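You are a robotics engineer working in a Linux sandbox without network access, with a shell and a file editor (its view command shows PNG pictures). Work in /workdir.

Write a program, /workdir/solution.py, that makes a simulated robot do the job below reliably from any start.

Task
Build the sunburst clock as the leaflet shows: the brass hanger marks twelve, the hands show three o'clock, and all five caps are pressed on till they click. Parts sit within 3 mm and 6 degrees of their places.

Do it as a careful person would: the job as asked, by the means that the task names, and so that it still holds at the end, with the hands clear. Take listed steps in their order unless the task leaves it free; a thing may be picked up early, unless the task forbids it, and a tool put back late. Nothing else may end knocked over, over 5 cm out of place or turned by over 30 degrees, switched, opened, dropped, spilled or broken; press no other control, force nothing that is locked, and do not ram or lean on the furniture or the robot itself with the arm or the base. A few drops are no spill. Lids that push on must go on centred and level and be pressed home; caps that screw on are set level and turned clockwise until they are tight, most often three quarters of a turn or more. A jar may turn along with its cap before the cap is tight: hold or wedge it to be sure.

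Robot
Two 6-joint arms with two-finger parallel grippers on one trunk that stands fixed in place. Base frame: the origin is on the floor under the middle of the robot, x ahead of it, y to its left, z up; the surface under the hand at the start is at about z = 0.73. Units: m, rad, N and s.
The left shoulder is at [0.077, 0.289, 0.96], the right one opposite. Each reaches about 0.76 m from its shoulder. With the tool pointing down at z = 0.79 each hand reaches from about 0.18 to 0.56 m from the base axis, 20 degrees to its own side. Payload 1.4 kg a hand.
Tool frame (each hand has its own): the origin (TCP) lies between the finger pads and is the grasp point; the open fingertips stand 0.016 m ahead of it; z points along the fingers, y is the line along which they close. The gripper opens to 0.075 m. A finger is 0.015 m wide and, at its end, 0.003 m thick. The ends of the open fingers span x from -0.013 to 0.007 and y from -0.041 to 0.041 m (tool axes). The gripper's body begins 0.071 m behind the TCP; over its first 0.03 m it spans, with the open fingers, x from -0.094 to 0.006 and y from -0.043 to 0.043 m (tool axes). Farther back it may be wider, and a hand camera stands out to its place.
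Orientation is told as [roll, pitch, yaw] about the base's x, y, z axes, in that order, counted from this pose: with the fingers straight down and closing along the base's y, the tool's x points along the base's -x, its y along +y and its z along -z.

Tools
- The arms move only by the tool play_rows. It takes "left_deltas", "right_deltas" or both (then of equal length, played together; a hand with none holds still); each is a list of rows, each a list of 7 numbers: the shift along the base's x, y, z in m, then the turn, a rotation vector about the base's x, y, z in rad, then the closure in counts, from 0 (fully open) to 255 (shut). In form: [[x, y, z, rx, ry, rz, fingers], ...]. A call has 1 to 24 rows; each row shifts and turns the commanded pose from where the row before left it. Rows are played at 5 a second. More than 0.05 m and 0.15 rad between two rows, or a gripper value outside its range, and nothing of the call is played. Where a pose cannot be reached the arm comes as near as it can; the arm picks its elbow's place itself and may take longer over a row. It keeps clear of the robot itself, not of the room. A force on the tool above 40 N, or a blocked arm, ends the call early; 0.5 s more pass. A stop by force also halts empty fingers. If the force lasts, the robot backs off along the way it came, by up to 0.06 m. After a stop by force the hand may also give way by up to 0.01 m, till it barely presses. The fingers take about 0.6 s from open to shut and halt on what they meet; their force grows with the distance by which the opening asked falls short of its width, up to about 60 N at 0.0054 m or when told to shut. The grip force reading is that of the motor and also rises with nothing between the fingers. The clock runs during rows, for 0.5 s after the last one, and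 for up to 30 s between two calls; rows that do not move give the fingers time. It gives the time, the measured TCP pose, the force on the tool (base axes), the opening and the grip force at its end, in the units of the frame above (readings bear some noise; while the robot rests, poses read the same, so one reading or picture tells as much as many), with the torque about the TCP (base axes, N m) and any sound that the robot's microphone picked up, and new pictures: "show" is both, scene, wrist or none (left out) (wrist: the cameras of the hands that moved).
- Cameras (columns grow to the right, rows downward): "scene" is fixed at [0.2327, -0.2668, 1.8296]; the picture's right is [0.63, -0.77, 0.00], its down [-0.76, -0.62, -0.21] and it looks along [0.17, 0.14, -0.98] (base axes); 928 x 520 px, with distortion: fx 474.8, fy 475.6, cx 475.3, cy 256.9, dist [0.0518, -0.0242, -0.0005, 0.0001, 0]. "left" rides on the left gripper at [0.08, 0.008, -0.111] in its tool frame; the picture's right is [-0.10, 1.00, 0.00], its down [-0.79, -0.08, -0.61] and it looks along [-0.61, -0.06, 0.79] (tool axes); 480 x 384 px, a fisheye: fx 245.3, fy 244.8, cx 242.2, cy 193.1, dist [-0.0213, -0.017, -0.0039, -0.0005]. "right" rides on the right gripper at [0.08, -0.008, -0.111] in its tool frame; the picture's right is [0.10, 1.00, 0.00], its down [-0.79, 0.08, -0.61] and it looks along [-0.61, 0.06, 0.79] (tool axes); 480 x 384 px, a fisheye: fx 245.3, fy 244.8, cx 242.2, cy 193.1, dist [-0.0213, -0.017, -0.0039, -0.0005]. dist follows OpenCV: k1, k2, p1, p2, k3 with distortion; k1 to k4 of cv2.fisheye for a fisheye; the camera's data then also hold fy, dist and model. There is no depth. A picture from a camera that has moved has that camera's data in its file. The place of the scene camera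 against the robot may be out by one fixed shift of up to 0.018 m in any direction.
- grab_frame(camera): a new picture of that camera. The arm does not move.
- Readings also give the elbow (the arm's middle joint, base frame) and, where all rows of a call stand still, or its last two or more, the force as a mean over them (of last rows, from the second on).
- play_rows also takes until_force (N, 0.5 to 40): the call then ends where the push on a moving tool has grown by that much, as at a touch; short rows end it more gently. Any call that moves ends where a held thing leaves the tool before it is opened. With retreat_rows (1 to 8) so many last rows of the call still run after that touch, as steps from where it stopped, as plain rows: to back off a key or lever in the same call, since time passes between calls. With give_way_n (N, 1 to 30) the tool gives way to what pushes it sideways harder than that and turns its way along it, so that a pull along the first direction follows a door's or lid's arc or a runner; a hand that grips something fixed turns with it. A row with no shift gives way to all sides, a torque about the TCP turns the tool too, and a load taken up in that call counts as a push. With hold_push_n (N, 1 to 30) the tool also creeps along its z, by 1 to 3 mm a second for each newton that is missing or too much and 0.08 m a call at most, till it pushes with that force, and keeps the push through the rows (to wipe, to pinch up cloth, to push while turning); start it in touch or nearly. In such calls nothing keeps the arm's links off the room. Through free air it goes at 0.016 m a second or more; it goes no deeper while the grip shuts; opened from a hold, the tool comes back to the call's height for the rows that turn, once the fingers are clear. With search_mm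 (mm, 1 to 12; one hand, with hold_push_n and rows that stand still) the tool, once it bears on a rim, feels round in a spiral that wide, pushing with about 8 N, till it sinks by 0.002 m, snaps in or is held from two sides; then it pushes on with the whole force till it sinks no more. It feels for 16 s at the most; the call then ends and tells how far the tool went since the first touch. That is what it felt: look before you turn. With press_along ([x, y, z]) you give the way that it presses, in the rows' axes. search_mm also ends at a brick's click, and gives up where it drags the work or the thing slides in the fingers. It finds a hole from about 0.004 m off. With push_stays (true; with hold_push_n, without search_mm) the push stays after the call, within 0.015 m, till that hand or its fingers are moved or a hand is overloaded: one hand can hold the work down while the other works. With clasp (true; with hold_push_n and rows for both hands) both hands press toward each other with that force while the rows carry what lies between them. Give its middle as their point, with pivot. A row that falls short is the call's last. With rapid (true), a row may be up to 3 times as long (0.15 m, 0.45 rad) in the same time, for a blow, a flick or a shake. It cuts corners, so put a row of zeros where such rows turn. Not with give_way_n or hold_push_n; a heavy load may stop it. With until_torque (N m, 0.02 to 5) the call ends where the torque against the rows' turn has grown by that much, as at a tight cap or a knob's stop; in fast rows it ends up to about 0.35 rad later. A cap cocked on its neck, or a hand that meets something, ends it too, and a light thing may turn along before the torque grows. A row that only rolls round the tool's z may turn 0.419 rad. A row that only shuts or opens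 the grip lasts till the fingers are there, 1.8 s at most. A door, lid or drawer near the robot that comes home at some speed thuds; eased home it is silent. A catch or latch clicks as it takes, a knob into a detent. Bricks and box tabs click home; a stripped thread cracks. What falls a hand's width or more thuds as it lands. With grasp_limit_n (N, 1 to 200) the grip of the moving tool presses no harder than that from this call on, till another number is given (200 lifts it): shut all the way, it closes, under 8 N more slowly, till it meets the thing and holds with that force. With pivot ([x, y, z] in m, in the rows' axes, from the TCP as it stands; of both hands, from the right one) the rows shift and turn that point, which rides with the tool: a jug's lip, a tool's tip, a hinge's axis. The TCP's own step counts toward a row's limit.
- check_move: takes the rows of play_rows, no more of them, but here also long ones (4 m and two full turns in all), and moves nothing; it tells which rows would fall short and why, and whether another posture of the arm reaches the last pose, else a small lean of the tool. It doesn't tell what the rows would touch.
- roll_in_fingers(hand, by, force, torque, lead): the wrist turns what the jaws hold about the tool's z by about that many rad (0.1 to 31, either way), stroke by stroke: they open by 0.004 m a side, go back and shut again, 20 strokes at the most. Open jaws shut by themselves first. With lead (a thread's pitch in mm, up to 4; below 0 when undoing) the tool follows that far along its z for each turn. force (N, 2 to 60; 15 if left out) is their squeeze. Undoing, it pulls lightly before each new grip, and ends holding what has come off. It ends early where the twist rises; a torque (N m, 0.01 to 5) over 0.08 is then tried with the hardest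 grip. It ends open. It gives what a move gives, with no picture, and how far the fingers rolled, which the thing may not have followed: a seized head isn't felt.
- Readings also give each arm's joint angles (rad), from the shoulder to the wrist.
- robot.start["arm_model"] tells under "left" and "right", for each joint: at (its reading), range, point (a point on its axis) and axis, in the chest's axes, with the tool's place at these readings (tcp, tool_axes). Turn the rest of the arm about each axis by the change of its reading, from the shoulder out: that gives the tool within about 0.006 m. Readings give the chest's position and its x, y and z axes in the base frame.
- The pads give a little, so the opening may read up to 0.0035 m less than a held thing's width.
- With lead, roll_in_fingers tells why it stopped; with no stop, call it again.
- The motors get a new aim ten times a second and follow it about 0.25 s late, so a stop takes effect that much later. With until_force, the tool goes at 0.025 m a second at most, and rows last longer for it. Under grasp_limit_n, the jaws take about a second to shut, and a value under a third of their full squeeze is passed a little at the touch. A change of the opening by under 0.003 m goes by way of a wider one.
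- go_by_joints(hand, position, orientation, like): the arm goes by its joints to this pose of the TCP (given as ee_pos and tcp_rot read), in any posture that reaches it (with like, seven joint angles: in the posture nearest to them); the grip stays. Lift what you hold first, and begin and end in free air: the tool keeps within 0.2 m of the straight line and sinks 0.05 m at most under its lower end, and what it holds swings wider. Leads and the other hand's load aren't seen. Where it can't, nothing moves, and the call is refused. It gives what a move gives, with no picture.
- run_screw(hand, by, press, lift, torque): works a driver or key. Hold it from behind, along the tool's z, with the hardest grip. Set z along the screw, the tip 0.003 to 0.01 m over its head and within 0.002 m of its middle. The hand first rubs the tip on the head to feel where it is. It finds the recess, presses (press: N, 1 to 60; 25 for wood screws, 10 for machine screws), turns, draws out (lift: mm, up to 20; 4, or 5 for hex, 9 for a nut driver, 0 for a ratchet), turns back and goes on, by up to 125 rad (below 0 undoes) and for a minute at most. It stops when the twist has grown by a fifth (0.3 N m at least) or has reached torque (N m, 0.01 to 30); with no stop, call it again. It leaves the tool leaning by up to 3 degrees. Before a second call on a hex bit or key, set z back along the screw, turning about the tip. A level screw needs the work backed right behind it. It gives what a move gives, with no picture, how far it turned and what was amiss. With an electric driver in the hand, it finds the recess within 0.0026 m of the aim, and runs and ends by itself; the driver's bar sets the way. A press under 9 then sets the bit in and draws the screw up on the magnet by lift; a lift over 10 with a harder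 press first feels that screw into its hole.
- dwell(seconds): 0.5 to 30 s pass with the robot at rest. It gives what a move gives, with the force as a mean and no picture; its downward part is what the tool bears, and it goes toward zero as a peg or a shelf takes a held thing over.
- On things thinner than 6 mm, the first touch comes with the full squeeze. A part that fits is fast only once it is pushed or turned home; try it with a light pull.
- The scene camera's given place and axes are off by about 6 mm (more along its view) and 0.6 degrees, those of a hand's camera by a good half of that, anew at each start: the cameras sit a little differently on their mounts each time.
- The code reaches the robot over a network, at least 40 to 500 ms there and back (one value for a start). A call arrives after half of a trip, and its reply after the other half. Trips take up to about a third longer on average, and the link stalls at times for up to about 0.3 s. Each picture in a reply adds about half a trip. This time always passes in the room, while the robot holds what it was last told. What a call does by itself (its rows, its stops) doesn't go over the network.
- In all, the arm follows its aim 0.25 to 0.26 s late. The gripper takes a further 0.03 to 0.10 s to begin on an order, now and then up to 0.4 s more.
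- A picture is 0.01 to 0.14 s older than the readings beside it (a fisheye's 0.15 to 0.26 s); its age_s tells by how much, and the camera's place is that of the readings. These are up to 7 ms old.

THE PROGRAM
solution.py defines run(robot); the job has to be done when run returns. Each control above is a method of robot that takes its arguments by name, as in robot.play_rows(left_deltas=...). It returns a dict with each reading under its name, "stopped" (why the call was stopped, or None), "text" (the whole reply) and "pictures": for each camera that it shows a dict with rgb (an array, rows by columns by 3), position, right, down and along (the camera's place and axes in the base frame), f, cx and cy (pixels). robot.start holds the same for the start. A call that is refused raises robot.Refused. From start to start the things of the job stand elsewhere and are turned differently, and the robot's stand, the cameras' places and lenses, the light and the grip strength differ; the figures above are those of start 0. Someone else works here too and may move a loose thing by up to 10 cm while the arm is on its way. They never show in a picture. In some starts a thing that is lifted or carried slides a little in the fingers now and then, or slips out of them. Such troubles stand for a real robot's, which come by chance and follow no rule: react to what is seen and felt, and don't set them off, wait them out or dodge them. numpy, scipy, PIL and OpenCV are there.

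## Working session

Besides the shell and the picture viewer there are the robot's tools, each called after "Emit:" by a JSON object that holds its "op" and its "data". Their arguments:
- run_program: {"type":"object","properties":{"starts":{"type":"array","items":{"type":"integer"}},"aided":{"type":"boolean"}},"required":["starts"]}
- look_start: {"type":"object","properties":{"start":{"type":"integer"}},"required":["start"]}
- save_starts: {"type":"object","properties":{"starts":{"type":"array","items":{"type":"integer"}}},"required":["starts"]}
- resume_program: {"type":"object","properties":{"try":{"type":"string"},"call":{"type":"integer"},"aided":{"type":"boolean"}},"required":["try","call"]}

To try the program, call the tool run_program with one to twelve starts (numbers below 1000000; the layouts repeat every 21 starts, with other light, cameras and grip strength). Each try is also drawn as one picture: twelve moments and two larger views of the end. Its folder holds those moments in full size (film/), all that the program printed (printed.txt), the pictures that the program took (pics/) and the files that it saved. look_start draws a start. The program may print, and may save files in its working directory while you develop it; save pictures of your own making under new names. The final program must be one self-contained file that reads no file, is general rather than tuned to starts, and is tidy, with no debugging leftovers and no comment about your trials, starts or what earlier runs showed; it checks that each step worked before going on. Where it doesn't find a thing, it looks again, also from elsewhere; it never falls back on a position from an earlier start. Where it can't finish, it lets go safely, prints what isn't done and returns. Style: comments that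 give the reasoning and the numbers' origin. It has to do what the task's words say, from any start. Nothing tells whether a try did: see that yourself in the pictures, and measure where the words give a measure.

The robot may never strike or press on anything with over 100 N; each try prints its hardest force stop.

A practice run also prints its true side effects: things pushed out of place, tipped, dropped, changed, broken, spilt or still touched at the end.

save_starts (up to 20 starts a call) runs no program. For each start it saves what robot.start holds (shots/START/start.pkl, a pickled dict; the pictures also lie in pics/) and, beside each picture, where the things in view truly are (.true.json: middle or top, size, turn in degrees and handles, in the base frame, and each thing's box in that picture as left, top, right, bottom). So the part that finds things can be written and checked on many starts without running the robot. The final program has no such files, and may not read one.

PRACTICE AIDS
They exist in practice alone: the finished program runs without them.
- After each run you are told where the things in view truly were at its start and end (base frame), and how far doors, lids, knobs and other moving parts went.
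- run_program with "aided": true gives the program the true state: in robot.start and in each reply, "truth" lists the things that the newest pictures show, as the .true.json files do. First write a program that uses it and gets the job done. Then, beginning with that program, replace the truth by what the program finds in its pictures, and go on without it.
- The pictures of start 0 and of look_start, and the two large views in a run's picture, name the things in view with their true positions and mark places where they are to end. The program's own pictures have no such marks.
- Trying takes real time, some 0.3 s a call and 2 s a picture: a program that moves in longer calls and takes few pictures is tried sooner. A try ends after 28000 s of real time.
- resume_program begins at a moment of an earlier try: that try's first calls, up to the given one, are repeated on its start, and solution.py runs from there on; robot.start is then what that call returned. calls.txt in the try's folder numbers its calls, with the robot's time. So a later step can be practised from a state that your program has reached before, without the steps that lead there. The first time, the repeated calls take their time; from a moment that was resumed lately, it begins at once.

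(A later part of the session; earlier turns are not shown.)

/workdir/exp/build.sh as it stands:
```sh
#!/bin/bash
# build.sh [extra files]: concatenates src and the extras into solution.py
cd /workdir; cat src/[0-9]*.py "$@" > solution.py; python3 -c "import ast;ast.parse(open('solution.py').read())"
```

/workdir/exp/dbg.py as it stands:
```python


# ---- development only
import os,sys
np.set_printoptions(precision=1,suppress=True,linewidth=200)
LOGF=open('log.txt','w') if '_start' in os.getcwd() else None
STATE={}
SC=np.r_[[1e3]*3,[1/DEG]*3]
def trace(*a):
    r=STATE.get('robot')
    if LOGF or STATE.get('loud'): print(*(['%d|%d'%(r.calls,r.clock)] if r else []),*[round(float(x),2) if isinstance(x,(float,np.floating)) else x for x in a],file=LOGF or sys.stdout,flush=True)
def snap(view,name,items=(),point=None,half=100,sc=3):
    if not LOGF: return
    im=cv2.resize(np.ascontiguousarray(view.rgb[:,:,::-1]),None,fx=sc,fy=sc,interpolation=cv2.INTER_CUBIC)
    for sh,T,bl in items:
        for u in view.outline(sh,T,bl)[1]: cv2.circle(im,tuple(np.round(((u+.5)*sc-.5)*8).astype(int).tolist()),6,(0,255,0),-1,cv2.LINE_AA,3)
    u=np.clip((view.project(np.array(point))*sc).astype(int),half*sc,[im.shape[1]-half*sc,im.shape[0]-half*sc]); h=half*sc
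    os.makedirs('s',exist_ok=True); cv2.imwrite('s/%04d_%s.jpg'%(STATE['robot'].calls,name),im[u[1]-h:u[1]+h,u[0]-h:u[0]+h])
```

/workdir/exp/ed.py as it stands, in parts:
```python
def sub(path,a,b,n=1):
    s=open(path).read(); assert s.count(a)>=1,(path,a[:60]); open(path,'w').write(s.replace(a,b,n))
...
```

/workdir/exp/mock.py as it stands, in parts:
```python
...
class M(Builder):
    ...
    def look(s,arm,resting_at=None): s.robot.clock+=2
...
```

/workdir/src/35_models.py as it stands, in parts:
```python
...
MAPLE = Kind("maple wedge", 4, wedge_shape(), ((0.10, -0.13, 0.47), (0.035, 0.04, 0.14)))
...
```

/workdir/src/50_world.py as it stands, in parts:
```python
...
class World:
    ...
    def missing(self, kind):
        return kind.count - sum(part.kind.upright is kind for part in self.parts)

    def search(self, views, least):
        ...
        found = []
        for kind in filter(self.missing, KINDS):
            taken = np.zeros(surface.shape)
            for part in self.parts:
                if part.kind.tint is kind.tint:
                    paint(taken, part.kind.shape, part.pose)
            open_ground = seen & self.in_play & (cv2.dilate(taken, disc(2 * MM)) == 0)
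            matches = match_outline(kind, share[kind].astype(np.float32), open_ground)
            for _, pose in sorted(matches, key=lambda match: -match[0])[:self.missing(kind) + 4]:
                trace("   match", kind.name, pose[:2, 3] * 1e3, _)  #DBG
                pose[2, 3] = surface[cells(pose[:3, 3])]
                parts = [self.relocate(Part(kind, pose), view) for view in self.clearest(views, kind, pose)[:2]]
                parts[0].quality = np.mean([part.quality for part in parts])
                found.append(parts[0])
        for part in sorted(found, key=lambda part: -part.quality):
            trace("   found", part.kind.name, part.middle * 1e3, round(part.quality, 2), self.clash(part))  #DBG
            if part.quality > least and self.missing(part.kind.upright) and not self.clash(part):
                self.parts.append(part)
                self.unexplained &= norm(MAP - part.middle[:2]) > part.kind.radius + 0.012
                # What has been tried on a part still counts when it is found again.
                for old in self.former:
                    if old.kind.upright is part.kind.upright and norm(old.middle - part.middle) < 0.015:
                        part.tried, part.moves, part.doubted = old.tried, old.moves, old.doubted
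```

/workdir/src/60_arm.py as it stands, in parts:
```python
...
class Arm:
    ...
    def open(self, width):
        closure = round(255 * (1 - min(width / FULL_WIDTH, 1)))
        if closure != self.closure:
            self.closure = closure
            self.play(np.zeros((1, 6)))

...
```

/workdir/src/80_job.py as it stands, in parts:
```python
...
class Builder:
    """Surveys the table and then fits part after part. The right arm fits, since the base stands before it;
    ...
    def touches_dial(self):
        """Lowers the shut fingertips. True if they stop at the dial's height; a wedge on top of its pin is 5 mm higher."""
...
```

```bash
cd /workdir; cat src/80_job.py | sed -n 361,700p
```

```text
    def release(self, arm, kind, pose):
        """Lets go of the load, which is then taken to lie at a pose."""
        part, width = self.load.part, max(self.load.width, arm.width + 2 * MM)
        arm.move(arm.pose)
        arm.open(width + 8 * MM)
        part.kind, part.pose, part.is_home, part.tried, self.load = kind, pose, arm.snapped, [], None
        self.world.parts.append(part)
        self.rise(arm, 28 * MM)
        return part

    def lay_out(self, arm, goals, clear_of=None):
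        """Puts the load down on a free, level spot from which the next grasp is easy; a cap is turned towards upright."""
        load, world = self.load, self.world
        kind, rest, result = load.kind, np.eye(4), np.eye(4)
        if load.fine and kind is not kind.upright:
            # Tipped by 70 degrees a cap falls the rest of a quarter turn by itself.
            rest = tipped(load.in_hand)
            corners = apply(rest, kind.corners)
            rest = shift(*-corners[:, :2].mean(0), -corners[:, 2].min()) @ rest
            crown = rest[:3, :3] @ kind.crown
            kind, result = CAP if crown[2] > 0.7 else LYING_CAP, rz(np.arctan2(crown[1], crown[0]))
        # If the part has rolled in the fingers, one of them may reach below it.
        rest = shift(z=max(0, 2 * MM - lowest_point(load.tool_for(rest), load.width + 8 * MM))) @ rest
        heights = world.heights()
        uneven = (heights > world.ground) | ~world.in_play | world.unexplained | (world.base_distance < 0.13) | (abs(world.board_depth) < CELL)
        room = cv2.distanceTransform((~uneven).astype(np.uint8), cv2.DIST_L2, 3) * CELL
        spots = np.dstack([MAP, world.ground])[::10, ::10][room[::10, ::10] > 0.02]
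        spots = spots[np.all([abs(norm(spots[:, :2] - one.chain.root[:2]) - 0.42) < 0.16 for one in (arm, self.fitter)], 0)]
        frames = shift(*spots.T)[:, None] @ rz(np.arange(0, 360, 30) * DEG)
        lying = frames @ result @ shift(*-kind.middle)
        spare = room[cells(apply(lying, kind.tops[::6]))].min(-1)
        costs = np.where(spare > 5 * MM, 0.02 / (spare + 1e-6), np.inf) + 2 * norm(spots - arm.pose[:3, 3])[:, None] \
            + 0.5 * (spots[:, 2:] < BOARD_TOP)
        if clear_of:
            costs += 5 * (norm(spots - clear_of.middle) < 0.22)[:, None]
        poses, obstacles, ok = frames @ rest @ shift(*-load.kind.middle), Obstacles(heights), np.isfinite(costs)
        costs[ok] += place_costs(arm, poses[ok], load.in_hand[None], load.width, obstacles, 20 * MM, 0.3)[0]
        table, values = self.tables[kind], self.grasp_values(kind, goals)
        onward, ok = np.full(costs.shape, 10.0), np.isfinite(costs)
        useful = np.isfinite(values)
        picks = place_costs(self.fitter, lying[ok], inverse(table.pose[useful]), table.width[useful] + 6 * MM, obstacles, 15 * MM, 1.5)
        onward[ok] = (picks + (table.cost + values)[useful, None]).min(0, initial=10)
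        costs += onward.min(1, keepdims=True) if kind.is_round else onward
        if not np.isfinite(costs.min(initial=np.inf)):
            raise Trouble(f"there is no room to put down the {kind.name}")
        best = np.unravel_index(costs.argmin(), costs.shape)
        trace("LAY", kind.name, spots[best[0]] * 1e3, "cost", costs[best], "onward", onward[best], "spare", spare[best] * 1e3)  #DBG
        self.travel(arm, load.tool_for(shift(z=20 * MM) @ poses[best]))
        self.look(arm)
        arm.move(load.tool_for(poses[best]), 0.04)
        arm.settle(load.tool_for(poses[best]), 5 * MM, 1.5 * MM, 2)
        lying = shift(*-arm.miss(load.tool_for(poses[best]))[:2]) @ lying[best]
        part = self.release(arm, kind, lying)
        part.moves += kind is load.kind
        self.last_place = part.middle

    def shove(self, part, risk):
        """Slides or turns a part with the shut fingertips, to where it is safer to grip, or else nearer. False if nothing helps."""
        kind, heights = part.kind, self.world.heights([part])
        obstacles, level = Obstacles(heights), shift(*part.pose[:2, 3]) @ rz(heading(part.pose))
        underside = apply(inverse(level) @ part.pose, kind.tops[::3] * (1, 1, 0))

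        def badness(pose, risk):
            return min(risk, 15) + 40 * min(norm(apply(pose, np.r_[kind.middle, 0])[:2] - arm.chain.root[:2]) for arm in self.arms)

        options = []
        for contact, direction, poses in shoves(kind):
            frames = level @ poses
            points = apply(frames, underside)
            # It may slide on over a step that it already rests on, but not up a new one.
            free = (heights[cells(points)] < np.maximum(points[..., 2], heights[cells(points[0])].max()) + MM).all(1)
            last = np.cumprod(free).sum() - 1
            for n in range(last, 2, -4):
                pose = (resting_poses(kind, frames[n], heights) or [frames[n]])[0]
                after = min(pick_costs(arm, turned(kind, pose), self.tables[kind], obstacles)[0].min() for arm in self.near(part))
                # After a shove that failed, chance has a say, so that another one is tried.
                gain = badness(part.pose, risk) - badness(pose, after) - 0.15 * n - 2 * len(part.tried) * self.chance.random()
                options += [(gain, frames[:n + 1], contact, direction)] * bool(after < risk - 1 or np.isinf(risk))
        for gain, frames, contact, direction in sorted(options, key=lambda option: -option[0]):
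            # Behind a far edge the leaning fingers come to rest on that edge, and hook it.
            for (behind, resting), arm in product(np.array([(11, 2.5), (6, 5)]) * MM, self.near(part)):
                tips = apply(frames, np.r_[contact - behind * direction, 0][None])[:, 0]
                tips[:, 2] = max(part.pose[2, 3], self.world.ground[cells(tips)].max() - MM) + max(kind.height - 11 * MM, 0)
                tools, costs = touch_poses(arm, tips[0])
                paths = shift(*(tips - tips[0]).T)[:, None] @ tools
                ends = shift(z=resting) @ paths[np.linspace(0, len(tips) - 1, len(tips) // 4 + 2).astype(int)]
                costs = costs + (effort(arm, ends, 10 * MM) + np.where(obstacles.room(ends, 0.0) > 0, 0, np.inf)).max(0)
                if np.isfinite(costs.min()):
                    trace("SHOVE", kind.name, part.middle * 1e3, arm.side, "risk", risk, "gain", gain, difference(frames[-1], frames[0])[[0, 1, 5]] * SC[[0, 1, 5]], behind * 1e3, "lean", 180 - slope(tools[costs.argmin()]) / DEG, costs.min())  #DBG
                    self.push_along(arm, part, paths[:, costs.argmin()], frames[-1] @ inverse(frames[0]))
                    return True
        return False

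    def push_along(self, arm, part, path, motion):
        before = part.pose
        part.tried.append((arm, inverse(part.pose) @ path[0]))
        self.travel(arm, shift(z=19 * MM) @ path[0])
        arm.grip(20)
        if not self.confirm(arm, part):
            return
        path, before = shift(*(part.pose - before)[:2, 3]) @ path, part.pose
        arm.settle(shift(z=15 * MM) @ path[0], 2 * MM, 4 * MM, 2)
        arm.follow(arm.line(arm.pose, path[0]), arm.joints(path), speed=0.035)
        # Where the fingers bear on the part or the table, friction holds the soft arm back.
        for pull in (1.5, 3):
            behind = arm.miss(path[-1]) * (1, 1, 0)
            trace("   behind", arm.miss(path[-1]) * 1e3)  #DBG
            if norm(behind) > 7 * MM:
                arm.move(path[-1], 0.035, pull * unit(behind))
        # The fingers back away, so as not to take the part along as they rise.
        arm.move(arm.raised(shift(*4 * MM * unit(path[-2, :3, 3] - path[-1, :3, 3])) @ arm.pose, arm.pose[2, 3] + 25 * MM))
        part.pose = motion @ part.pose
        arm.open(50 * MM)
        self.confirm(arm, part)
        if part in self.world.parts and norm(part.pose[:2, 3] - before[:2, 3]) + 0.03 * abs(heading(inverse(before) @ part.pose)) > 0.012:
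            part.tried = []

    # ------------------------------------------------------------ fitting

    def offset(self, pose):
        """The load's shift and turn from a pose, in that pose's axes."""
        return difference(inverse(pose) @ self.fitter.pose @ self.load.in_hand, np.eye(4))

    def hover(self, pose):
        """Brings the load to a pose by eye; a hole is only 0.55 mm wider than its pin all round."""
        for _ in range(3):
            self.fitter.settle(self.load.tool_for(pose), 0.5 * MM, 0.9 * MM)
            self.look(self.fitter)
            if norm(self.offset(pose)[:2]) < 0.7 * MM:
                break
        trace("   hover", self.offset(pose) * SC)  #DBG

    def fit(self, goals):
        """Sets the load on its pin and lets go. False if it is held in a way that suits no goal, or won't go on."""
        arm, load, world = self.fitter, self.load, self.world
        costs = self.fit_costs(load.kind, goals, load.in_hand[None], load.width, Obstacles(world.heights()))[0]
        costs += 0.15 * norm(difference(np.array([load.tool_for(turned(load.kind, goal.pose)) for goal in goals]), arm.pose)[..., 3:])
        if np.isinf(costs.min()):
            return False
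        g, k = np.unravel_index(costs.argmin(), costs.shape)
        seat, pin = turned(load.kind, goals[g].pose)[k], goals[g].pin
        trace("FIT", load.kind.name, goals[g].name, costs.min())  #DBG
        self.last_place = seat[:3, 3]
        if not (self.drop_in if load.kind in INLAYS else self.thread)(seat, pin):
            self.rise(arm, 20 * MM)
            load.part.moves -= 1
            load.part.doubted = True
            return False
        is_home = self.touches_dial() if load.kind in INLAYS else arm.snapped
        part = self.release(arm, load.kind, seat)
        part.is_home = is_home
        if not is_home:
            self.confirm(arm, part)
        return True

    def is_down(self, part, goal):
        """A cap is heard to go home. The dark gaps round an inlaid wedge make it seem higher than it is, so it is felt."""
        arm = self.fitter
        if part.kind in INLAYS and not part.is_home:
            tools, costs = touch_poses(arm, apply(goal.pose, np.array([-7 * MM, 0, WEDGE_THICK + 14 * MM])))
            room = Obstacles(self.world.heights([part])).room(shift(z=-12 * MM) @ tools, 0.0)
            costs += effort(arm, tools, -19 * MM) + 0.3 * norm(difference(tools, arm.pose)[:, 3:]) + 10 * (room < 0)
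            self.travel(arm, tools[costs.argmin()])
            arm.grip(15)
            self.look(arm)
            arm.settle(tools[costs.argmin()], 2 * MM, 5 * MM, 2)
            part.is_home = self.touches_dial()
            self.rise(arm, 20 * MM)
            if not part.is_home and part.pose[2, 3] < goal.pose[2, 3] + 3 * MM:
                part.pose = perched_on(goal.pose)
        return part.is_home if part.kind in (*INLAYS, CAP) else abs(part.pose[2, 3] - goal.pose[2, 3]) < 3 * MM

    def touches_dial(self):
        """Lowers the shut fingertips. True if they stop at the dial's height; a wedge on top of its pin is 5 mm higher."""
        arm, dial = self.fitter, self.world.clock[2, 3] + DIAL
        arm.move(shift(z=dial - 6 * MM - lowest_point(arm.pose, 0.0)) @ arm.pose, 0.03)
        trace("   felt", (lowest_point(arm.pose, 0.0) - dial) * 1e3)  #DBG
        is_level = abs(lowest_point(arm.pose, 0.0) - dial) < 2.6 * MM
        self.rise(arm, 8 * MM)
        return is_level

    def thread(self, seat, pin):
        """Tries the load on its pin, at the place seen and then round it, and takes it down to its seat."""
        arm, load = self.fitter, self.load
        # A picture leaves open how deep a cap sits in the fingers, and so where its hole is. Its rim is set on the pin first.
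        first = shift(*4 * MM * (load.kind is CAP) * load.tool_for(seat)[:3, 1]) @ seat
        self.travel(arm, load.tool_for(first @ shift(z=pin + 7 * MM)))
        self.look(arm)
        if load.kind is CAP:
            arm.settle(load.tool_for(first @ shift(z=pin + 4 * MM)), 1.2 * MM, 2 * MM, 2)
            self.back_off(seat, pin, min(self.lower(first, pin), 0))
        for aside in np.vstack([np.zeros((4, 2)), circle(0.9 * MM, 4), circle(1.6 * MM, 5)]):
            aim = seat @ shift(*aside)
            self.hover(aim @ shift(z=pin + 2.3 * MM))
            sunk = self.lower(aim, pin)
            # A cap goes only 2.5 mm onto its pin before it has to be pressed.
            if load.kind is CAP and sunk > 1.2 * MM and self.press_home():
                return True
            if load.kind is not CAP and sunk > 3.3 * MM:
                arm.move(load.tool_for(aim), 0.04)
                trace("   down", self.offset(seat) * SC)  #DBG
                return True
            self.back_off(seat, pin, sunk)
        return False

    def lower(self, aim, pin):
        """Sets the load down with about 2 N, and tells how far below the pin's top it has got."""
        self.fitter.step(self.load.tool_for(aim @ shift(z=pin - 6 * MM)), in_free_air=False)
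        trace("   try sunk", (pin - self.offset(aim)[2]) * 1e3, self.offset(aim) * SC, self.fitter.reply["right_ft_force"])  #DBG
        return pin - self.offset(aim)[2]

    def back_off(self, seat, pin, sunk):
        """Lifts the load off the pin. If it stood on top, that tells how deep it sits in the fingers."""
        if sunk < 1.2 * MM:
            self.look(self.fitter, resting_at=seat[2, 3] + pin)
        self.fitter.step(shift(z=max(sunk, 0) + 3.5 * MM) @ self.fitter.pose, in_free_air=False)

    def press_home(self):
        """A cap snaps on at 8 to 15 N. From about 25 N on the wrist folds, and the board may slide."""
        arm, start = self.fitter, self.fitter.pose
        for force in (10, 15, 20):
            if not arm.snapped:
                arm.move(start, force=(0, 0, -force))
                trace("   pressed", force, arm.miss(start) * 1e3, arm.reply["right_ft_force"], arm.snapped)  #DBG
        # The cap may have slid up in the fingers, and a light pull would take it off again.
        arm.move(start, force=(0, 0, -4 * arm.snapped))
        return arm.snapped

    def drop_in(self, seat, pin):
        """The fingers would meet the neighbours before a wedge is on its short pin. So it is let go just above the pin
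        and nudged to and fro between the open fingers; if they then shut on nothing, it has dropped into place."""
        arm, load = self.fitter, self.load
        beside = sum(np.sign(apply(inverse(seat), part.middle)[1]) for part in self.world.parts
                     if part.fitted and norm(part.pose[:3, 3] - seat[:3, 3]) < 0.05)
        clear = self.world.clock[2, 3] + DIAL + 1.5 * MM

        def above_neighbours(pose):
            return shift(z=max(0, clear - lowest_point(load.tool_for(pose), load.width))) @ pose

        # It comes down 15 mm further out, where the gap is 4 mm wider on each side, and slides in over the rim and the pin.
        entry, over_pin = seat @ shift(15 * MM, -1.5 * MM * beside), above_neighbours(seat @ shift(z=pin + 1.5 * MM))
        low = shift(z=over_pin[2, 3] - seat[2, 3] + 1.5 * MM) @ entry
        self.travel(arm, load.tool_for(shift(z=WEDGE_THICK + 6 * MM) @ entry))
        self.look(arm)
        arm.settle(load.tool_for(shift(z=WEDGE_THICK + 3 * MM) @ entry), 1.5 * MM, 2.5 * MM, 2)
        arm.move(load.tool_for(low), 0.03)
        arm.settle(load.tool_for(low), 3 * MM, 1.2 * MM, 2)
        trace("   slot", self.offset(low) * SC, self.offset(seat)[2] * 1e3)  #DBG
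        if self.offset(seat)[2] > WEDGE_THICK - MM:
            return False
        arm.move(load.tool_for(shift(z=MM) @ over_pin), 0.02)
        self.look(arm)
        perched = perched_on(seat)
        for outward in np.array([0, 0, -0.8, 0.8, 0, -1.4, 1.4]) * MM:
            self.hover(shift(*outward * seat[:3, 0]) @ over_pin)
            arm.open(arm.width + 4.5 * MM)
            cage = shift(z=clear - lowest_point(arm.pose, arm.width)) @ arm.pose
            for across in np.array([1, -1, 0]) * (-beside or 1):
                arm.move(shift(*3.5 * MM * across * seat[:3, 1]) @ cage, 0.015)
                trace("      cage", (inverse(seat) @ arm.pose - inverse(seat) @ cage)[:3, 3] * 1e3)  #DBG
            arm.settle(cage, 2 * MM, 0.9 * MM, 2)
            arm.grip(15)
            trace("   drop", outward * 1e3, "width", arm.width * 1e3, arm.miss(cage) * 1e3)  #DBG
            if arm.width < 0.5 * load.width:
                return True
            across = load.in_hand[1, 3]
            load.gripped = load.in_hand = inverse(arm.pose) @ shift(*outward * seat[:3, 0]) @ perched
            load.gripped[1, 3] = across
            self.look(arm)
            trace("   perched", self.offset(seat) * SC)  #DBG
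            over_pin = above_neighbours(shift(z=1.5 * MM) @ perched)
        return False

    # ------------------------------------------------------------ all of it

    def recover(self):
        """After trouble: puts down what is still held, gets clear and looks round."""
        arm, load = self.active, self.load
        arm.command = None
        arm.regain_command()
        if load and arm.width > 0.4 * load.width and not arm.snapped:
            with suppress(Trouble):
                self.rise(arm, 20 * MM)
            with suppress(Trouble):
                self.lay_out(arm, [])
        if self.load and arm.width > 0.4 * load.width:
            corners = apply(arm.pose @ load.in_hand, load.kind.tops * (1, 1, 0))
            with suppress(Trouble):
                arm.move(shift(z=-(corners[:, 2] - self.world.heights()[cells(corners)]).min().clip(0)) @ arm.pose)
                self.release(arm, load.kind, arm.pose @ load.in_hand)
        lost, self.load = self.load, None
        with suppress(Trouble):
            arm.open(max(arm.width + 10 * MM, 30 * MM))
        if lost:
            self.last_place = arm.pose[:3, 3]
        with suppress(Trouble):
            self.rise(arm, 35 * MM)
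        with suppress(Trouble):
            arm.regain_command()
            view = self.look(arm)
            if lost:
                self.find_again(lost.kind.upright, view)

    def build(self):
        self.survey()
        steps = leaflet_steps(self.world.clock)
        self.world.seats = [(kind, goal.pose) for kind, goals in steps for goal in goals if kind is not CAP]
        self.world.seats += [(kind, perched_on(seat)) for kind, seat in self.world.seats if kind in INLAYS]
        for kind, goals in steps:
            for _ in range(8 * len(goals) + 8):
                if not goals:
                    break
                try:
                    self.advance(kind, goals)
                except Trouble as trouble:
                    print(str(trouble)[:90])
                    trace("TROUBLE", trouble)  #DBG
                    self.recover()
            if goals:
                break
        with suppress(Trouble):
            self.park(self.active)
        for kind, goals in steps:
            for goal in goals:
                print("Not done:", kind.name, goal.name)


def run(robot):
    Builder(robot).build()
```

```bash
cd /workdir; cat exp/sv.py; cat exp/mock.py; cat exp/ed.py
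```

```text
# survey regression against the truth; sv.py [runs]
from dv import *
import solution as S, glob, multiprocessing as mp
cv2.setNumThreads(1)
def name(t):
    n=t['name']
    return [k for k in KINDS if k.name.split()[0] in n.replace('clock cap','cap')][0]
def world(run):
    board,views,truth=pickle.load(open(f'/tmp/sv/{run}.pkl','rb')); W=World(board); W.learn_surroundings(views); return W,views,truth
def one(run):
    t0=time.process_time(); W,views,truth=world(run); W.search(views,0.35); out=[]; used=set(); low=[]
    centre=lambda p: apply(p.pose,np.r_[(p.kind.corners[:,:2].max(0)+p.kind.corners[:,:2].min(0))/2,p.kind.height/2])
    pairs=[(np.array(t['centre']),centre(p)) for t in truth if 'wedge' in t['name'] for p in W.parts if p.kind is name(t) and norm(centre(p)-t['centre'])<.03]
    a,b=np.array(pairs).transpose(1,0,2); x=least_squares(lambda x:(apply(shift(x[0],x[1])@rz(x[2]),a)-b)[:,:2].ravel(),np.zeros(3),loss='cauchy',f_scale=.002).x; A=shift(x[0],x[1])@rz(x[2])
    for t in truth:
        try: k=name(t)
        except IndexError: continue
        c=apply(A,np.array(t['centre'])); cand=[(norm(centre(p)-c),i) for i,p in enumerate(W.parts) if p.kind.upright is k]
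        d,i=min(cand,default=(1,0))
        if d>0.03: out.append('MISS %s(%d,%d)'%(k.name[:6],c[0]*1e3,c[1]*1e3)); continue
        used.add(i); p=W.parts[i]; dz=(p.middle[2]-c[2])*1e3
        if d>0.006 or abs(dz)>3.2 or (not k.is_round and abs(wrap(heading(p.pose)-t['yaw']*DEG))>8*DEG): out.append('off %s(%d,%d) d%d dz%d q%.2f'%(p.kind.name[:6],c[0]*1e3,c[1]*1e3,d*1e3,dz,p.quality))
        elif p.quality<.5: low.append('%s%.2f'%(k.name[:3],p.quality))
    for i,p in enumerate(W.parts):
        if i not in used and p.kind.upright is not CAP: out.append('PHANTOM %s(%d,%d)q%.2f'%(p.kind.name[:6],*p.middle[:2]*1e3,p.quality))
    caps=' '.join('%s(%d,%d)%.2f'%(p.kind.name[0].replace('c',''),*p.middle[:2]*1e3,p.quality) for p in sorted(W.parts,key=lambda p:p.middle[1]) if p.kind.upright is CAP)
    return '%-12s %s | %s | %s'%(run[1:].replace('start',''),'; '.join(out),' '.join(low),caps)
if __name__=='__main__':
    runs=sys.argv[1:] or sorted((os.path.basename(f)[:-4] for f in glob.glob('/tmp/sv/*.pkl')),key=lambda r:int(r.split('start')[1])%21)
    with mp.Pool(2) as P:
        for l in P.imap(one,runs): print(l,flush=True)
from dv import *
import solution as S
WW=pickle.load(open('worlds.pkl','rb')); K={k.name:k for k in KINDS+CAP.postures}
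class Rb:
    Refused=KeyError
    def __init__(s,start): s.start=start; s.calls=0; s.clock=0; s.cmd={a:reading(start,a) for a in('left','right')}; s.w={'left':.075,'right':.075}; s.B=None
    def reply(s):
        r=dict(s.start,stopped=None,text='',heard='snap' if s.B and s.B.pressing else None); s.calls+=1
        for a,T in s.cmd.items():
            r[a+'_ee_pos']=T[:3,3]; r[a+'_tcp_rot']=Rotation.from_matrix((T@inverse(DOWN))[:3,:3]).as_euler('xyz'); r[a+'_width']=s.w[a]
        return r
    def go_by_joints(s,**k): return s.reply()
    def play_rows(s,**k):
        for a in s.cmd:
            for row in k.get(a+'_deltas',[]):
                s.cmd[a]=nudge(s.cmd[a],np.array(row[:6])); s.clock+=.2; s.w[a]=.075*(1-row[6]/255) if row[6]<255 else s.hold
                arm=[x for x in s.B.arms if x.side==a][0]
                if arm.chain.margin(arm.chain.joints(s.cmd[a]))<-.15: print('  !! command out of range',arm.chain.joints(s.cmd[a]))
        s.clock+=.9; return s.reply()
Arm.STICTION=Arm.BACKLASH=np.zeros(6); Arm.STIFFNESS=Arm.STIFFNESS*1e6
class M(Builder):
    def survey(s):
        board,clock,fixed,inp,parts,cals=WW[s.n]; W=s.world=World(board); W.clock,W.fixed,W.in_play=clock,fixed.copy(),inp; W.parts=[Part(K[n],T.copy()) for n,T in parts if T[0,3]<.75 or n!='cap']
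        caps=[p for p in W.parts if p.kind is CAP]; caps[0].kind=UPTURNED_CAP
        while W.missing(CAP): W.parts.append(Part(CAP,shift(.3,.2,TABLE)))
        for a in s.arms: a.calibration=cals[a.side]; a.regain_command()
        s.active=s.arms[1]
    pressing=False
    def press_home(s):
        s.pressing=True; r=Builder.press_home(s); s.pressing=False; return r
    def drop_in(s,*a): s.robot.hold=0; return Builder.drop_in(s,*a)
    def look(s,arm,resting_at=None): s.robot.clock+=2
    def confirm(s,arm,part): s.robot.clock+=2; return True
    def pick(s,plan): s.robot.hold=plan.width; return Builder.pick(s,plan)
    def push_along(s,*a): s.robot.hold=0; r=Builder.push_along(s,*a); p=a[1]; p.pose=resting_poses(p.kind,p.pose,s.world.heights([p]))[0]; return r
World.relocate=lambda s,part,view: part
def tr(*a):
    if a[0] in ('SHOVE','TROUBLE') or (a[0] in('PICK','LAY','FIT') and LOUD): print(*[round(float(x),2) if isinstance(x,(float,np.floating)) else x for x in a])
    if a[0] in('PICK','LAY','FIT','SHOVE'): SEQ.append(a[0][0]+('' if a[0]!='PICK' else a[3][0]+'%.0f'%a[5]))
S.trace=tr; LOUD='-v' in sys.argv; np.set_printoptions(precision=0)
for n in [int(a) for a in sys.argv[1:] if a!='-v']:
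    SEQ=[]; t=time.process_time(); r=Rb(rp.load(f'/workdir/runs/007_start{n}')[0][2]); B=M(r); B.n=n; B.robot=r; r.B=B; B.build(); print(n,'calls',r.calls,'clock %d cpu %d'%(r.clock,time.process_time()-t),''.join(SEQ).replace('P',' '))
def sub(path,a,b,n=1):
    s=open(path).read(); assert s.count(a)>=1,(path,a[:60]); open(path,'w').write(s.replace(a,b,n))
def between(path,a,b,new):
    s=open(path).read(); i=s.index(a); j=s.index(b,i); open(path,'w').write(s[:i]+new+s[j:])
G,KI,SH,M,V,C,W,A,R,J=['/workdir/src/'+n+'.py' for n in '10_geometry 20_kinematics 30_shapes 35_models 40_vision 45_calibration 50_world 60_arm 70_grasps 80_job'.split()]
```

```bash
cd /workdir; cat src/60_arm.py
```

```text
# ---------------------------------------------------------------- moving an arm

FULL_WIDTH = 75 * MM
TIP = shift(MM, 0, FINGER_TIP)  # the middle of the fingertips in the tool's frame


class Trouble(Exception):
    """A step didn't work; the job goes on from a fresh look."""


class Arm:
    """One arm. Poses are true ones, as far as the calibration knows them; `q` are joint angles as read."""

    # A joint only starts once its command leads it by this much, so every move is commanded that much further.
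    STICTION = np.array([0.25, 0.8, 0.5, 0.35, 0.3, 0.4]) * DEG
    # Half the play between each motor, where the angle is read, and its link.
    BACKLASH = np.array([0.165, 0.03, 0.02, 0.04, 0.06, 0.03]) * DEG
    STIFFNESS = np.array([75, 75, 70, 12, 9, 9])  # N m / rad, from pressing on the board

    def __init__(self, robot, side):
        self.robot, self.side = robot, side
        self.chain = Chain(robot.start, side)
        self.q, self.snapped = None, False
        self.take(robot.start)
        picture = robot.start["pictures"][side]
        camera = shift(*picture["position"])
        camera[:3, :3] = Rotation.from_matrix(np.c_[picture["right"], picture["down"], picture["along"]]).as_matrix()
        self.calibration = Calibration(self.chain, inverse(self.reading) @ camera)
        self.command, self.strain, self.closure, self.white = None, np.zeros(6), 0, 1
        self.forget_place()

    def forget_place(self):
        self.correction = np.eye(4)  # what the last picture adds to the calibration near this place
        self.leads = np.outer((-1, 1), self.STICTION)  # backwards and forwards; they change with the posture

    def take(self, reply):
        roll, pitch, yaw = reply[self.side + "_tcp_rot"]
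        self.reading = shift(*reply[self.side + "_ee_pos"]) @ rz(yaw) @ ry(pitch) @ rx(roll) @ DOWN
        motors = self.chain.joints(self.reading)
        self.q = motors if self.q is None else np.clip(self.q, motors - self.BACKLASH, motors + self.BACKLASH)
        self.width = reply[self.side + "_width"]
        self.reply = reply
        # A cap snaps as it goes home and pops as it comes off.
        sounds = str(reply.get("heard"))
        home, off = max(sounds.rfind("snap"), sounds.rfind("click")), sounds.rfind("pop")
        self.snapped = self.snapped if home == off else home > off

    @property
    def pose(self):
        return self.correction @ self.calibration.tool(self.q)

    def joints(self, T):
        return self.calibration.joints(inverse(self.correction) @ T)

    def play(self, rows, **options):
        """Plays steps of the commanded pose with the present closure."""
        # A row may be 0.05 m and 0.15 rad long at most.
        pieces = (np.maximum(norm(rows[:, :3]) / 0.049, norm(rows[:, 3:]) / 0.149) + 1).astype(int)
        # The robot keeps four decimals of a row; what is rounded off goes into the next one, or the command would drift.
        rows = np.diff(np.cumsum(np.repeat(rows / pieces[:, None], pieces, 0), 0).round(4), axis=0, prepend=0)
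        rows = np.c_[rows, np.full(len(rows), self.closure)]
        for first in range(0, len(rows), 24):
            self.take(self.robot.play_rows(**{self.side + "_deltas": rows[first:first + 24].tolist()}, **options))
            if self.reply["stopped"] or "out of reach" in self.reply["text"]:
                self.command, self.strain = None, np.zeros(6)
                raise Trouble(f"the {self.side} arm stopped: {self.reply['stopped'] or 'out of reach'}")
            for row in rows[first:first + 24] if self.command is not None else ():
                self.command = nudge(self.command, row[:6])

    def regain_command(self):
        """After a stop the commanded pose is unknown; a move by joints to where the tool is sets it anew."""
        if self.command is None:
            self.command = self.reading
            turn = Rotation.from_matrix((self.reading @ inverse(DOWN))[:3, :3]).as_euler("xyz")
            with suppress(self.robot.Refused):
                self.take(self.robot.go_by_joints(hand=self.side, position=self.reading[:3, 3].tolist(), orientation=turn.tolist(),
                                                  like=list(self.reply[self.side + "_joint angles"])))
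                if self.reply["stopped"]:
                    self.command = self.reading

    def commands_along(self, path, speed):
        """Joint commands that carry the joints along a dense path, easing in and out, with the lead that stiction needs."""
        poses = self.chain.pose(path)
        steps = difference(poses[1:], poses[:-1])
        # A radian counts as 0.2 m, which makes the row's two limits come at about the same speed.
        length = np.r_[0, np.cumsum(np.maximum(norm(steps[:, :3]), 0.2 * norm(steps[:, 3:])) + 1e-9)]
        count = int(np.ceil(5 * length[-1] / speed)) + (2 if length[-1] > 4 * MM else 0)
        pace = np.minimum(np.minimum(np.arange(count) + 1, count - np.arange(count)), 3)
        places = length[-1] * np.cumsum(pace) / pace.sum()
        now, before = (np.stack([np.interp(at, length, joint) for joint in path.T], -1) for at in (places, places - 0.02))
        return now + self.lead(np.clip((now - before) / (0.04 * DEG), -1, 1))

    def lead(self, way):
        """How far each joint's command has to be ahead of its link to go backwards (-1), stay (0) or go forwards (1)."""
        return self.leads.mean(0) + way * ((self.leads[1] - self.leads[0]) / 2 + self.BACKLASH)

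    def send(self, commands):
        poses = np.concatenate([[self.reading if self.command is None else self.command], self.chain.pose(commands)])
        self.play(difference(poses[1:], poses[:-1]))

    def follow(self, *paths, speed=0.14):
        """Goes along joint paths, one after the other."""
        commands = np.vstack([self.commands_along(path, speed) for path in paths])
        self.send(np.vstack([commands, commands[-1]]))

    def jacobian(self, q):
        """The fingertips' shift and turn per radian, a row for each joint."""
        return difference(self.calibration.tool(q + 1e-6 * np.eye(6)) @ TIP, self.calibration.tool(q) @ TIP) * 1e6

    def line(self, start, end):
        """The joint path on which the fingertips go straight."""
        step = difference(end @ TIP, start @ TIP)
        return self.joints(np.array([nudge(start @ TIP, part * step) for part in np.linspace(0, 1, 16)]) @ inverse(TIP))

    def move(self, target, speed=0.06, force=(0, 0, 0)):
        """Goes straight to a pose. To push with a force there, each joint is commanded on by its torque over its stiffness."""
        path = self.line(self.pose, target)
        if norm(difference(self.correction @ self.calibration.tool(path[-1]), target)[:3]) > 8 * MM or self.chain.margin(path[-1]) < -0.3:
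            raise Trouble(f"the {self.side} arm can't get there")
        before, self.strain = self.strain, self.jacobian(path[-1])[:, :3] @ force / self.STIFFNESS
        self.follow(path + np.linspace(before, self.strain, len(path)), speed=speed)

    def miss(self, target):
        return difference(target @ TIP, self.pose @ TIP)[:3]

    def step(self, target, in_free_air=True):
        """A move of millimetres. Each joint that moves lands about 0.1 degrees off, so as few are moved as will do,
        with a degree of turn counted like a millimetre. In free air their leads are learnt from where they land."""
        weights = np.repeat([1 / MM, 1 / DEG], 3)
        jacobian, error = self.jacobian(self.q) * weights, difference(target @ TIP, self.pose @ TIP) * weights
        chosen = np.array(list(product((0, 1), repeat=6)))[1:]
        turns = chosen * (np.linalg.pinv(jacobian.T * chosen[:, None]) @ error)
        turn = turns[np.argmin(norm(turns @ jacobian - error) ** 2 + chosen @ (0.1 * DEG * norm(jacobian)) ** 2)]
        if abs(turn).max() > 4 * DEG:
            return self.move(target, 0.04)
        way, aim, motors = np.sign(turn), self.q + turn, self.chain.joints(self.reading)
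        first = motors + self.lead(way) - way * (self.BACKLASH + 0.15 * DEG)
        last = np.where(way, aim + self.lead(way), first)
        self.strain = np.zeros(6)
        # At the end the leads are taken back, so that the joints rest in the middle of their stiction.
        self.send(np.vstack([np.linspace(first, last, 4), last, last, last - self.lead(way) + self.lead(0) + way * self.BACKLASH]))
        if in_free_air:
            stuck = abs(self.chain.joints(self.reading) - motors) < 0.05 * DEG
            short = np.where(stuck, way * np.maximum(abs(turn), 0.15 * DEG), 0.5 * (aim - self.q)).clip(-0.25 * DEG, 0.25 * DEG)
            self.leads += short * abs(way) * (0.7 + 0.3 * np.outer((-1, 1), way))
            self.leads = self.leads.clip(*(np.outer((-1, 1), self.STICTION) + limit * DEG for limit in (-0.6, 0.6)))

    def settle(self, target, across, up, tries=4):
        """Steps on till the fingertips are near enough across and in height."""
        for left in range(tries, -1, -1):
            miss = self.miss(target)
            trace("      miss", miss * 1e3)  #DBG
            if norm(miss[:2]) < across and abs(miss[2]) < up:
                return True
            if left:
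                self.step(target)
        return False

    def raised(self, T, z):
        """The pose T lifted to the height z, and drawn towards the shoulder as far as the arm's reach asks."""
        inward = np.arange(0, 0.15, 0.003)[:, None] * unit(self.chain.root[:2] - T[:2, 3])
        poses = shift(*inward.T, max(z - T[2, 3], 0)) @ T
        return poses[np.argmax(np.minimum(self.chain.margin(self.joints(poses)), 0.015))]

    def open(self, width):
        closure = round(255 * (1 - min(width / FULL_WIDTH, 1)))
        if closure != self.closure:
            self.closure = closure
            self.play(np.zeros((1, 6)))

    def grip(self, force):
        # The leads are taken back first, or the joints would creep on by millimetres as the fingers shake them.
        self.send(self.chain.joints(self.reading)[None] + self.lead(0))
        self.closure = 255
        self.play(np.zeros((2, 6)), grasp_limit_n=force)

    def photograph(self):
        view = View(self.robot.grab_frame(camera=self.side)["pictures"][self.side], self.q, self.width)
        view.mask_gripper(self.calibration.mount)
        self.calibration.predict(view)
        view.white = self.white
        return view
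```

```bash
cd /workdir/exp; cat > /tmp/e.py <<'E'
from ed import *
sub(W,"""            for _, pose in sorted(matches, key=lambda match: -match[0])[:self.missing(kind) + 4]:
""","""            # Sunlit patches of the table give many hints of maple.
            for _, pose in sorted(matches, key=lambda match: -match[0])[:self.missing(kind) + (12 if kind is MAPLE else 4)]:
""")
sub(W,"""                parts[0].quality = np.mean([part.quality for part in parts])
                found.append(parts[0])
""","""                found.append(max(parts, key=lambda part: part.quality + 0.2 * (part is parts[0])))
                found[-1].quality = np.mean([part.quality for part in parts])
""")
E
PYTHONPATH=. python3 /tmp/e.py; ./build.sh exp/dbg.py; export OMP_NUM_THREADS=1; time python3 sv.py 2>&1 | cut -c1-200
```

```text
22_0          |  | (605,-41)0.65 (644,-39)0.63 (285,67)0.73 (551,147)0.85 (646,178)0.75
19_1          |  | (679,-85)0.73 (414,-39)0.83 (306,30)0.66 (404,96)0.53 (615,203)0.61
19_2          |  | (499,49)0.82 (442,61)0.78 (625,105)0.63 (427,133)0.73 (483,164)0.70
20_2          |  | (499,48)0.81 (441,61)0.77 (638,106)0.58 (426,133)0.73 (482,164)0.71
19_24         |  | (408,-37)0.84 (537,23)0.88 (645,29)0.83 (655,152)0.69 (292,245)0.79
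19_3          |  | (408,-37)0.83 (537,23)0.84 (644,29)0.81 (656,152)0.72 (291,244)0.73
17_45         |  | (408,-37)0.90 (537,23)0.91 (645,29)0.85 (656,151)0.67 (291,244)0.75
17_66         |  | (408,-38)0.84 (537,23)0.81 (645,28)0.80 (656,151)0.52 (291,245)0.63
17_24         |  | (408,-38)0.84 (537,22)0.88 (645,28)0.85 (656,151)0.81 (292,244)0.80
20_3          |  | (408,-36)0.83 (537,23)0.84 (645,29)0.77 (656,152)0.69 (292,245)0.71
20_4         off rosett(647,-141) d4 dz-3 q0.66 |  | (563,105)0.85 (569,167)0.85 (594,201)0.78 (373,225)0.80 (529,233)0.86
19_4          |  | (565,104)0.84 (571,166)0.87 (596,200)0.78 (376,225)0.65 (532,233)0.78
19_5          |  | (672,-110)0.79 (641,38)0.71 (297,39)0.75 (541,59)0.74 (567,209)0.79
20_5          |  | (672,-111)0.78 (643,38)0.53 (297,38)0.75 (542,58)0.73 (567,209)0.80
22_5         off walnut(507,222) d1 dz-3 q0.87 |  | (672,-111)0.76 (642,38)0.71 (297,39)0.74 (541,58)0.75 (567,209)0.79
21_111       off maple (657,124) d5 dz-4 q0.58 |  | (686,-130)0.73 (651,-68)0.64 (321,207)0.72 (507,239)0.71 (338,241)0.74
21_69        off maple (662,113) d5 dz-3 q0.64 |  | (679,-144)0.79 (651,-78)0.71 (329,206)0.64 (516,231)0.69 (347,239)0.76
21_6         off maple (660,121) d5 dz-4 q0.63 |  | (686,-132)0.81 (652,-71)0.73 (325,208)0.78 (511,237)0.75 (342,241)0.83
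21_27        off maple (656,125) d5 dz-3 q0.52 |  | (685,-129)0.68 (651,-68)0.56 (320,208)0.59 (506,240)0.53 (334,242)0.58
21_48         |  | (682,-132)0.83 (651,-68)0.79 (321,207)0.64 (507,238)0.52 (337,240)0.65
21_90         |  | (682,-132)0.75 (650,-68)0.58 (321,207)0.63 (507,238)0.57 (337,239)0.62
20_6         off maple (658,123) d5 dz-4 q0.62 |  | (686,-131)0.86 (651,-70)0.65 (323,208)0.78 (509,236)0.83 (340,241)0.84
19_7         MISS maple (664,89) |  | (315,75)0.77 (580,165)0.89 (305,171)0.80 (350,209)0.77 (579,238)0.70
20_7          | map0.46 | (316,75)0.81 (581,164)0.88 (306,171)0.76 (352,209)0.76 (580,236)0.70
20_8          |  | (330,-177)0.79 (626,-172)0.78 (410,-35)0.88 (308,39)0.59 (473,227)0.58
20_9         off cap(663,-73) d15 dz0 q0.57 |  | (647,-75)0.57 (514,49)0.83 (656,80)0.54 (408,283)0.70
22_9         off cap(662,-72) d16 dz0 q0.62 |  | (646,-73)0.62 (512,48)0.80 (655,80)0.52 (407,285)0.78
19_9         off cap(662,-71) d16 dz0 q0.63 |  | (646,-73)0.63 (512,49)0.79 (655,81)0.65 (406,283)0.71
19_10         | min0.43 | (654,-362)0.57 (659,-87)0.63 (406,70)0.76 (338,71)0.79 (477,153)0.79
20_10         | min0.43 | (654,-363)0.63 (662,-85)0.63 (406,69)0.80 (338,70)0.78 (478,153)0.78
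22_11         |  | (314,69)0.78 (609,93)0.78 (452,117)0.83 (370,242)0.79 (513,248)0.79
19_12         |  | (673,-214)0.76 (619,-8)0.76 (468,20)0.79 (417,56)0.71 (541,138)0.64
20_12        off walnut(654,-443) d4 dz-3 q0.55 |  | (673,-214)0.80 (619,-8)0.76 (468,19)0.79 (417,56)0.70 (542,137)0.71
22_13         |  | (653,-159)0.81 (601,-51)0.67 (514,87)0.77 (576,92)0.70 (489,210)0.71
22_14         |  | (553,48)0.86 (643,82)0.62 (301,156)0.62 (413,235)0.76 (437,310)0.74
22_15         |  | (308,-183)0.67 (675,-137)0.77 (416,47)0.83 (430,172)0.85 (356,237)0.75
19_16         |  | (654,8)0.57 (507,85)0.66 (431,164)0.77 (652,221)0.60 (541,294)0.67
20_16         |  | (655,7)0.69 (508,85)0.67 (431,163)0.76 (652,221)0.61 (542,294)0.68
22_17         | min0.48 | (649,-130)0.77 (639,-51)0.75 (651,13)0.69 (537,189)0.72 (370,191)0.68
19_19         |  | (661,-72)0.62 (599,-19)0.71 (667,15)0.75 (512,151)0.68 (309,172)0.60
20_19         |  | (662,-73)0.71 (600,-19)0.73 (668,14)0.80 (513,151)0.68 (310,172)0.63
22_20         |  | (652,-265)0.69 (645,-36)0.69 (670,54)0.66 (612,150)0.72 (539,241)0.76
real	3m16.510s
user	6m26.165s
sys	0m0.823s
```

```bash
cd /workdir/exp; export OMP_NUM_THREADS=1; python3 - <<'E'
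s=open('mock.py').read()
s=s.replace("    def look(s,arm","    def touches_dial(s): Builder.touches_dial(s); return s.chance.random()<.7\n    def look(s,arm")
open('mock.py','w').write(s)
E
(timeout 550 python3 mock.py 2 4 5 7 2>&1 | tail -20 | cut -c1-400) & (timeout 550 python3 mock.py 10 12 16 18 2>&1 | tail -20 | cut -c1-400); wait
```

```text
SHOVE maple wedge [ 663. -454.  736.] right risk 8.33 gain 4.97 [  8.  -6. -34.] 11.0 lean 30.0 0.9
2 calls 524 clock 1370 cpu 13  r1F r1F r1F l7L r2F r1F r3F l5L r1FS r6L r1F r1F r4L r1F l5L r1F r5L r1F r1F r4F r4L r4L r1F r5L r4L r1F r2F r1F r3F r5L r1F
SHOVE padauk wedge [ 680. -483.  736.] right risk 6.81 gain 5.48 [-20.  23.   0.] 11.0 lean 45.0 1.81
SHOVE walnut wedge [666. -23. 736.] right risk inf gain 9.34 [14.  7. 53.] 11.0 lean 50.0 1.94
SHOVE rosette [ 649. -143.  734.] right risk inf gain 12.73 [  0. -50.   0.] 11.0 lean 30.0 0.88
4 calls 606 clock 1571 cpu 16  r2F r1F l6L r2FS r5L r1F r1F r1F r2F r5L r1F r1F r1F r4F r5L r1FS l8L r2F l5L l4L r1F l5L r1F l5L r2F l5L r2FS r5L r1F r2F r4F l5L r2F
SHOVE maple wedge [ 687. -550.  737.] right risk inf gain 3.55 [-11.   6. -44.] 11.0 lean 50.0 2.78
SHOVE maple wedge [ 668. -539.  740.] right risk 10.97 gain 6.12 [10. 89.  0.] 11.0 lean 40.0 1.49
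5 calls 557 clock 1473 cpu 13  r2F r1F r2F r5L r1F r1F r4F l6L r2FSS r7L r2F r1F r2F l5L r2F l5L r2F r1F l5L l4L r2F r5L r1F l5L l4L r2F r1F r2F r6L r1F r7L r1F
7 calls 580 clock 1494 cpu 12  r2F r1F l5L r2F r9L r1F r1F r1F r1F r5L r2F r1F r4F r1F r1F r4F l5L r3F r1F r2F r5L r1F l5L l4L l4L r2F r6L r1F r2F r6L r1F r4L r1F
SHOVE padauk wedge [683.  26. 737.] right risk inf gain 12.13 [-29.  20.   0.] 11.0 lean 55.0 4.97
10 calls 735 clock 1860 cpu 17  r1F r1F r1FS l8L r1F r1F r4F r2F r4L r1F r5L r1F r1F r4F r1F r4F r1F r5F l5L r2F r12L r1F r4L r4L r4L r1F r4L r1F l5L r1F r8L r4L r1F r2F r3F r7L r1F r10L r4L r1F
SHOVE padauk wedge [ 664. -570.  736.] right risk 9.29 gain 3.28 [30.  6. 29.] 11.0 lean 35.0 1.14
SHOVE maple wedge [677.  50. 737.] right risk 9.12 gain 6.17 [-26.   3. -25.] 11.0 lean 50.0 2.16
SHOVE walnut wedge [ 653. -433.  739.] right risk 8.13 gain 8.4 [-56.  22.   0.] 11.0 lean 25.0 0.69
12 calls 544 clock 1428 cpu 17  r1F r1F l5L r1FS r8L r1F r1F r5L r1F l6L r1FS r7L r1F r1F r1F r1FS r2F r1F r4L r4L r1F r5L r1F r5L r1F r5L r1F r1F r3F l5L r1F
SHOVE maple wedge [ 681. -591.  737.] right risk 11.9 gain 8.96 [-11. 109.   0.] 6.0 lean 45.0 7.08
16 calls 670 clock 1741 cpu 15  r1F r1F r1F l5L r2F l5L r2F r5L r1F l7L r2FS r6L r1F r1F r4F r1F r4F r2F l6L r2F r12L r1F r4L r4L r1F r4L r4L r1F r5L r1F l5L r2F r1F r2F r4F l5L r2F
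18 calls 516 clock 1320 cpu 10  r1F r1F r2F l6L r2F r1F r1F r1F r5L r1F r1F r4F r1F r1F r4F r5L r1F r1F r1F r3F r4L r4L r1F r2F r1F r2F r5L r1F
```

```bash
cd /workdir/runs; for r in 012 013 014 015 016 017 018 019 020 021 022; do n=$(ls -d ${r}_* | wc -l); for d in $(ls -d ${r}_* | head -12); do f=$(ls -tr $d/pics 2>/dev/null| head -1); l=$(ls -t $d/pics 2>/dev/null | head -1); [ -z "$f" ] && f=.; c=$(tail -1 $d/calls.txt | cut -c1-40); s0=$(ls -tr $d/s 2>/dev/null| head -1); s1=$(ls -t $d/s 2>/dev/null| head -1); [ -n "$s0" ] && echo "$d n=$n wall $(( $(stat -c %Y $d/s/$s1) - $(stat -c %Y $d/s/$s0) )) snaps $s0 $s1 calls $(wc -l < $d/calls.txt)"; done | sort -k4 -n | tail -2; done; cat ../exp/dbg.py ../exp/rec.py
```

```text
013_start3 n=1 wall 951 snaps 0050_seen.jpg 0445_load.jpg calls 450
015_start24 n=3 wall 327 snaps 0050_seen.jpg 0231_seen.jpg calls 231
015_start3 n=3 wall 336 snaps 0050_seen.jpg 0232_seen.jpg calls 232
017_start45 n=3 wall 2425 snaps 0050_seen.jpg 0906_load.jpg calls 910
017_start66 n=3 wall 3489 snaps 0050_seen.jpg 0795_seen.jpg calls 831
019_start24 n=12 wall 1405 snaps 0050_seen.jpg 0442_seat.jpg calls 443
019_start7 n=12 wall 3008 snaps 0050_seen.jpg 0621_load.jpg calls 622
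020_start9 n=12 wall 1032 snaps 0049_seen.jpg 0353_load.jpg calls 463
020_start3 n=12 wall 1517 snaps 0050_seen.jpg 0508_seen.jpg calls 510
021_start90 n=6 wall 586 snaps 0049_seen.jpg 0307_load.jpg calls 307
021_start6 n=6 wall 596 snaps 0050_seen.jpg 0338_load.jpg calls 338
022_start4 n=12 wall 4603 snaps 0051_seen.jpg 1276_load.jpg calls 1283
022_start9 n=12 wall 6168 snaps 0050_seen.jpg 1846_load.jpg calls 1848


# ---- development only
import os,sys
np.set_printoptions(precision=1,suppress=True,linewidth=200)
LOGF=open('log.txt','w') if '_start' in os.getcwd() else None
STATE={}
SC=np.r_[[1e3]*3,[1/DEG]*3]
def trace(*a):
    r=STATE.get('robot')
    if LOGF or STATE.get('loud'): print(*(['%d|%d'%(r.calls,r.clock)] if r else []),*[round(float(x),2) if isinstance(x,(float,np.floating)) else x for x in a],file=LOGF or sys.stdout,flush=True)
def snap(view,name,items=(),point=None,half=100,sc=3):
    if not LOGF: return
    im=cv2.resize(np.ascontiguousarray(view.rgb[:,:,::-1]),None,fx=sc,fy=sc,interpolation=cv2.INTER_CUBIC)
    for sh,T,bl in items:
        for u in view.outline(sh,T,bl)[1]: cv2.circle(im,tuple(np.round(((u+.5)*sc-.5)*8).astype(int).tolist()),6,(0,255,0),-1,cv2.LINE_AA,3)
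    u=np.clip((view.project(np.array(point))*sc).astype(int),half*sc,[im.shape[1]-half*sc,im.shape[0]-half*sc]); h=half*sc
    os.makedirs('s',exist_ok=True); cv2.imwrite('s/%04d_%s.jpg'%(STATE['robot'].calls,name),im[u[1]-h:u[1]+h,u[0]-h:u[0]+h])


# ---- development only: records every call and reply so that a run can be replayed offline
class Recorder:
    def __init__(self, robot):
        import pickle
        self._robot, self._file, self._dump = robot, open('log.pkl', 'wb'), pickle.dump
        self.Refused, self.start = robot.Refused, robot.start
        self.truth = robot.start.get('truth'); self.calls = 0; self.clock = 0
        self._save('start', {}, robot.start)

    def _save(self, name, kw, reply):
        if isinstance(reply, dict):
            reply = dict(reply)
            reply['pictures'] = {k: dict(p, rgb=int(p['rgb'].sum())) for k, p in (reply.get('pictures') or {}).items()}
        self._dump((name, kw, reply), self._file); self._file.flush()

    def __getattr__(self, name):
        def call(**kw):
            self.calls += 1
            try:
                reply = getattr(self._robot, name)(**kw)
            except self.Refused as e:
                self._save(name, kw, str(e)); raise
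            self._save(name, kw, reply)
            self.truth = reply.get('truth') or self.truth; self.clock = reply.get('clock', self.clock)
            return reply
        return call


_run = run


def run(robot):
    import time
    cv2.setNumThreads(1)
    try:
        STATE['robot']=Recorder(robot); _run(STATE['robot'])
    except SystemExit as e:
        print("cut off", e)
    finally:
        print('cpu %.0f' % time.process_time())
```

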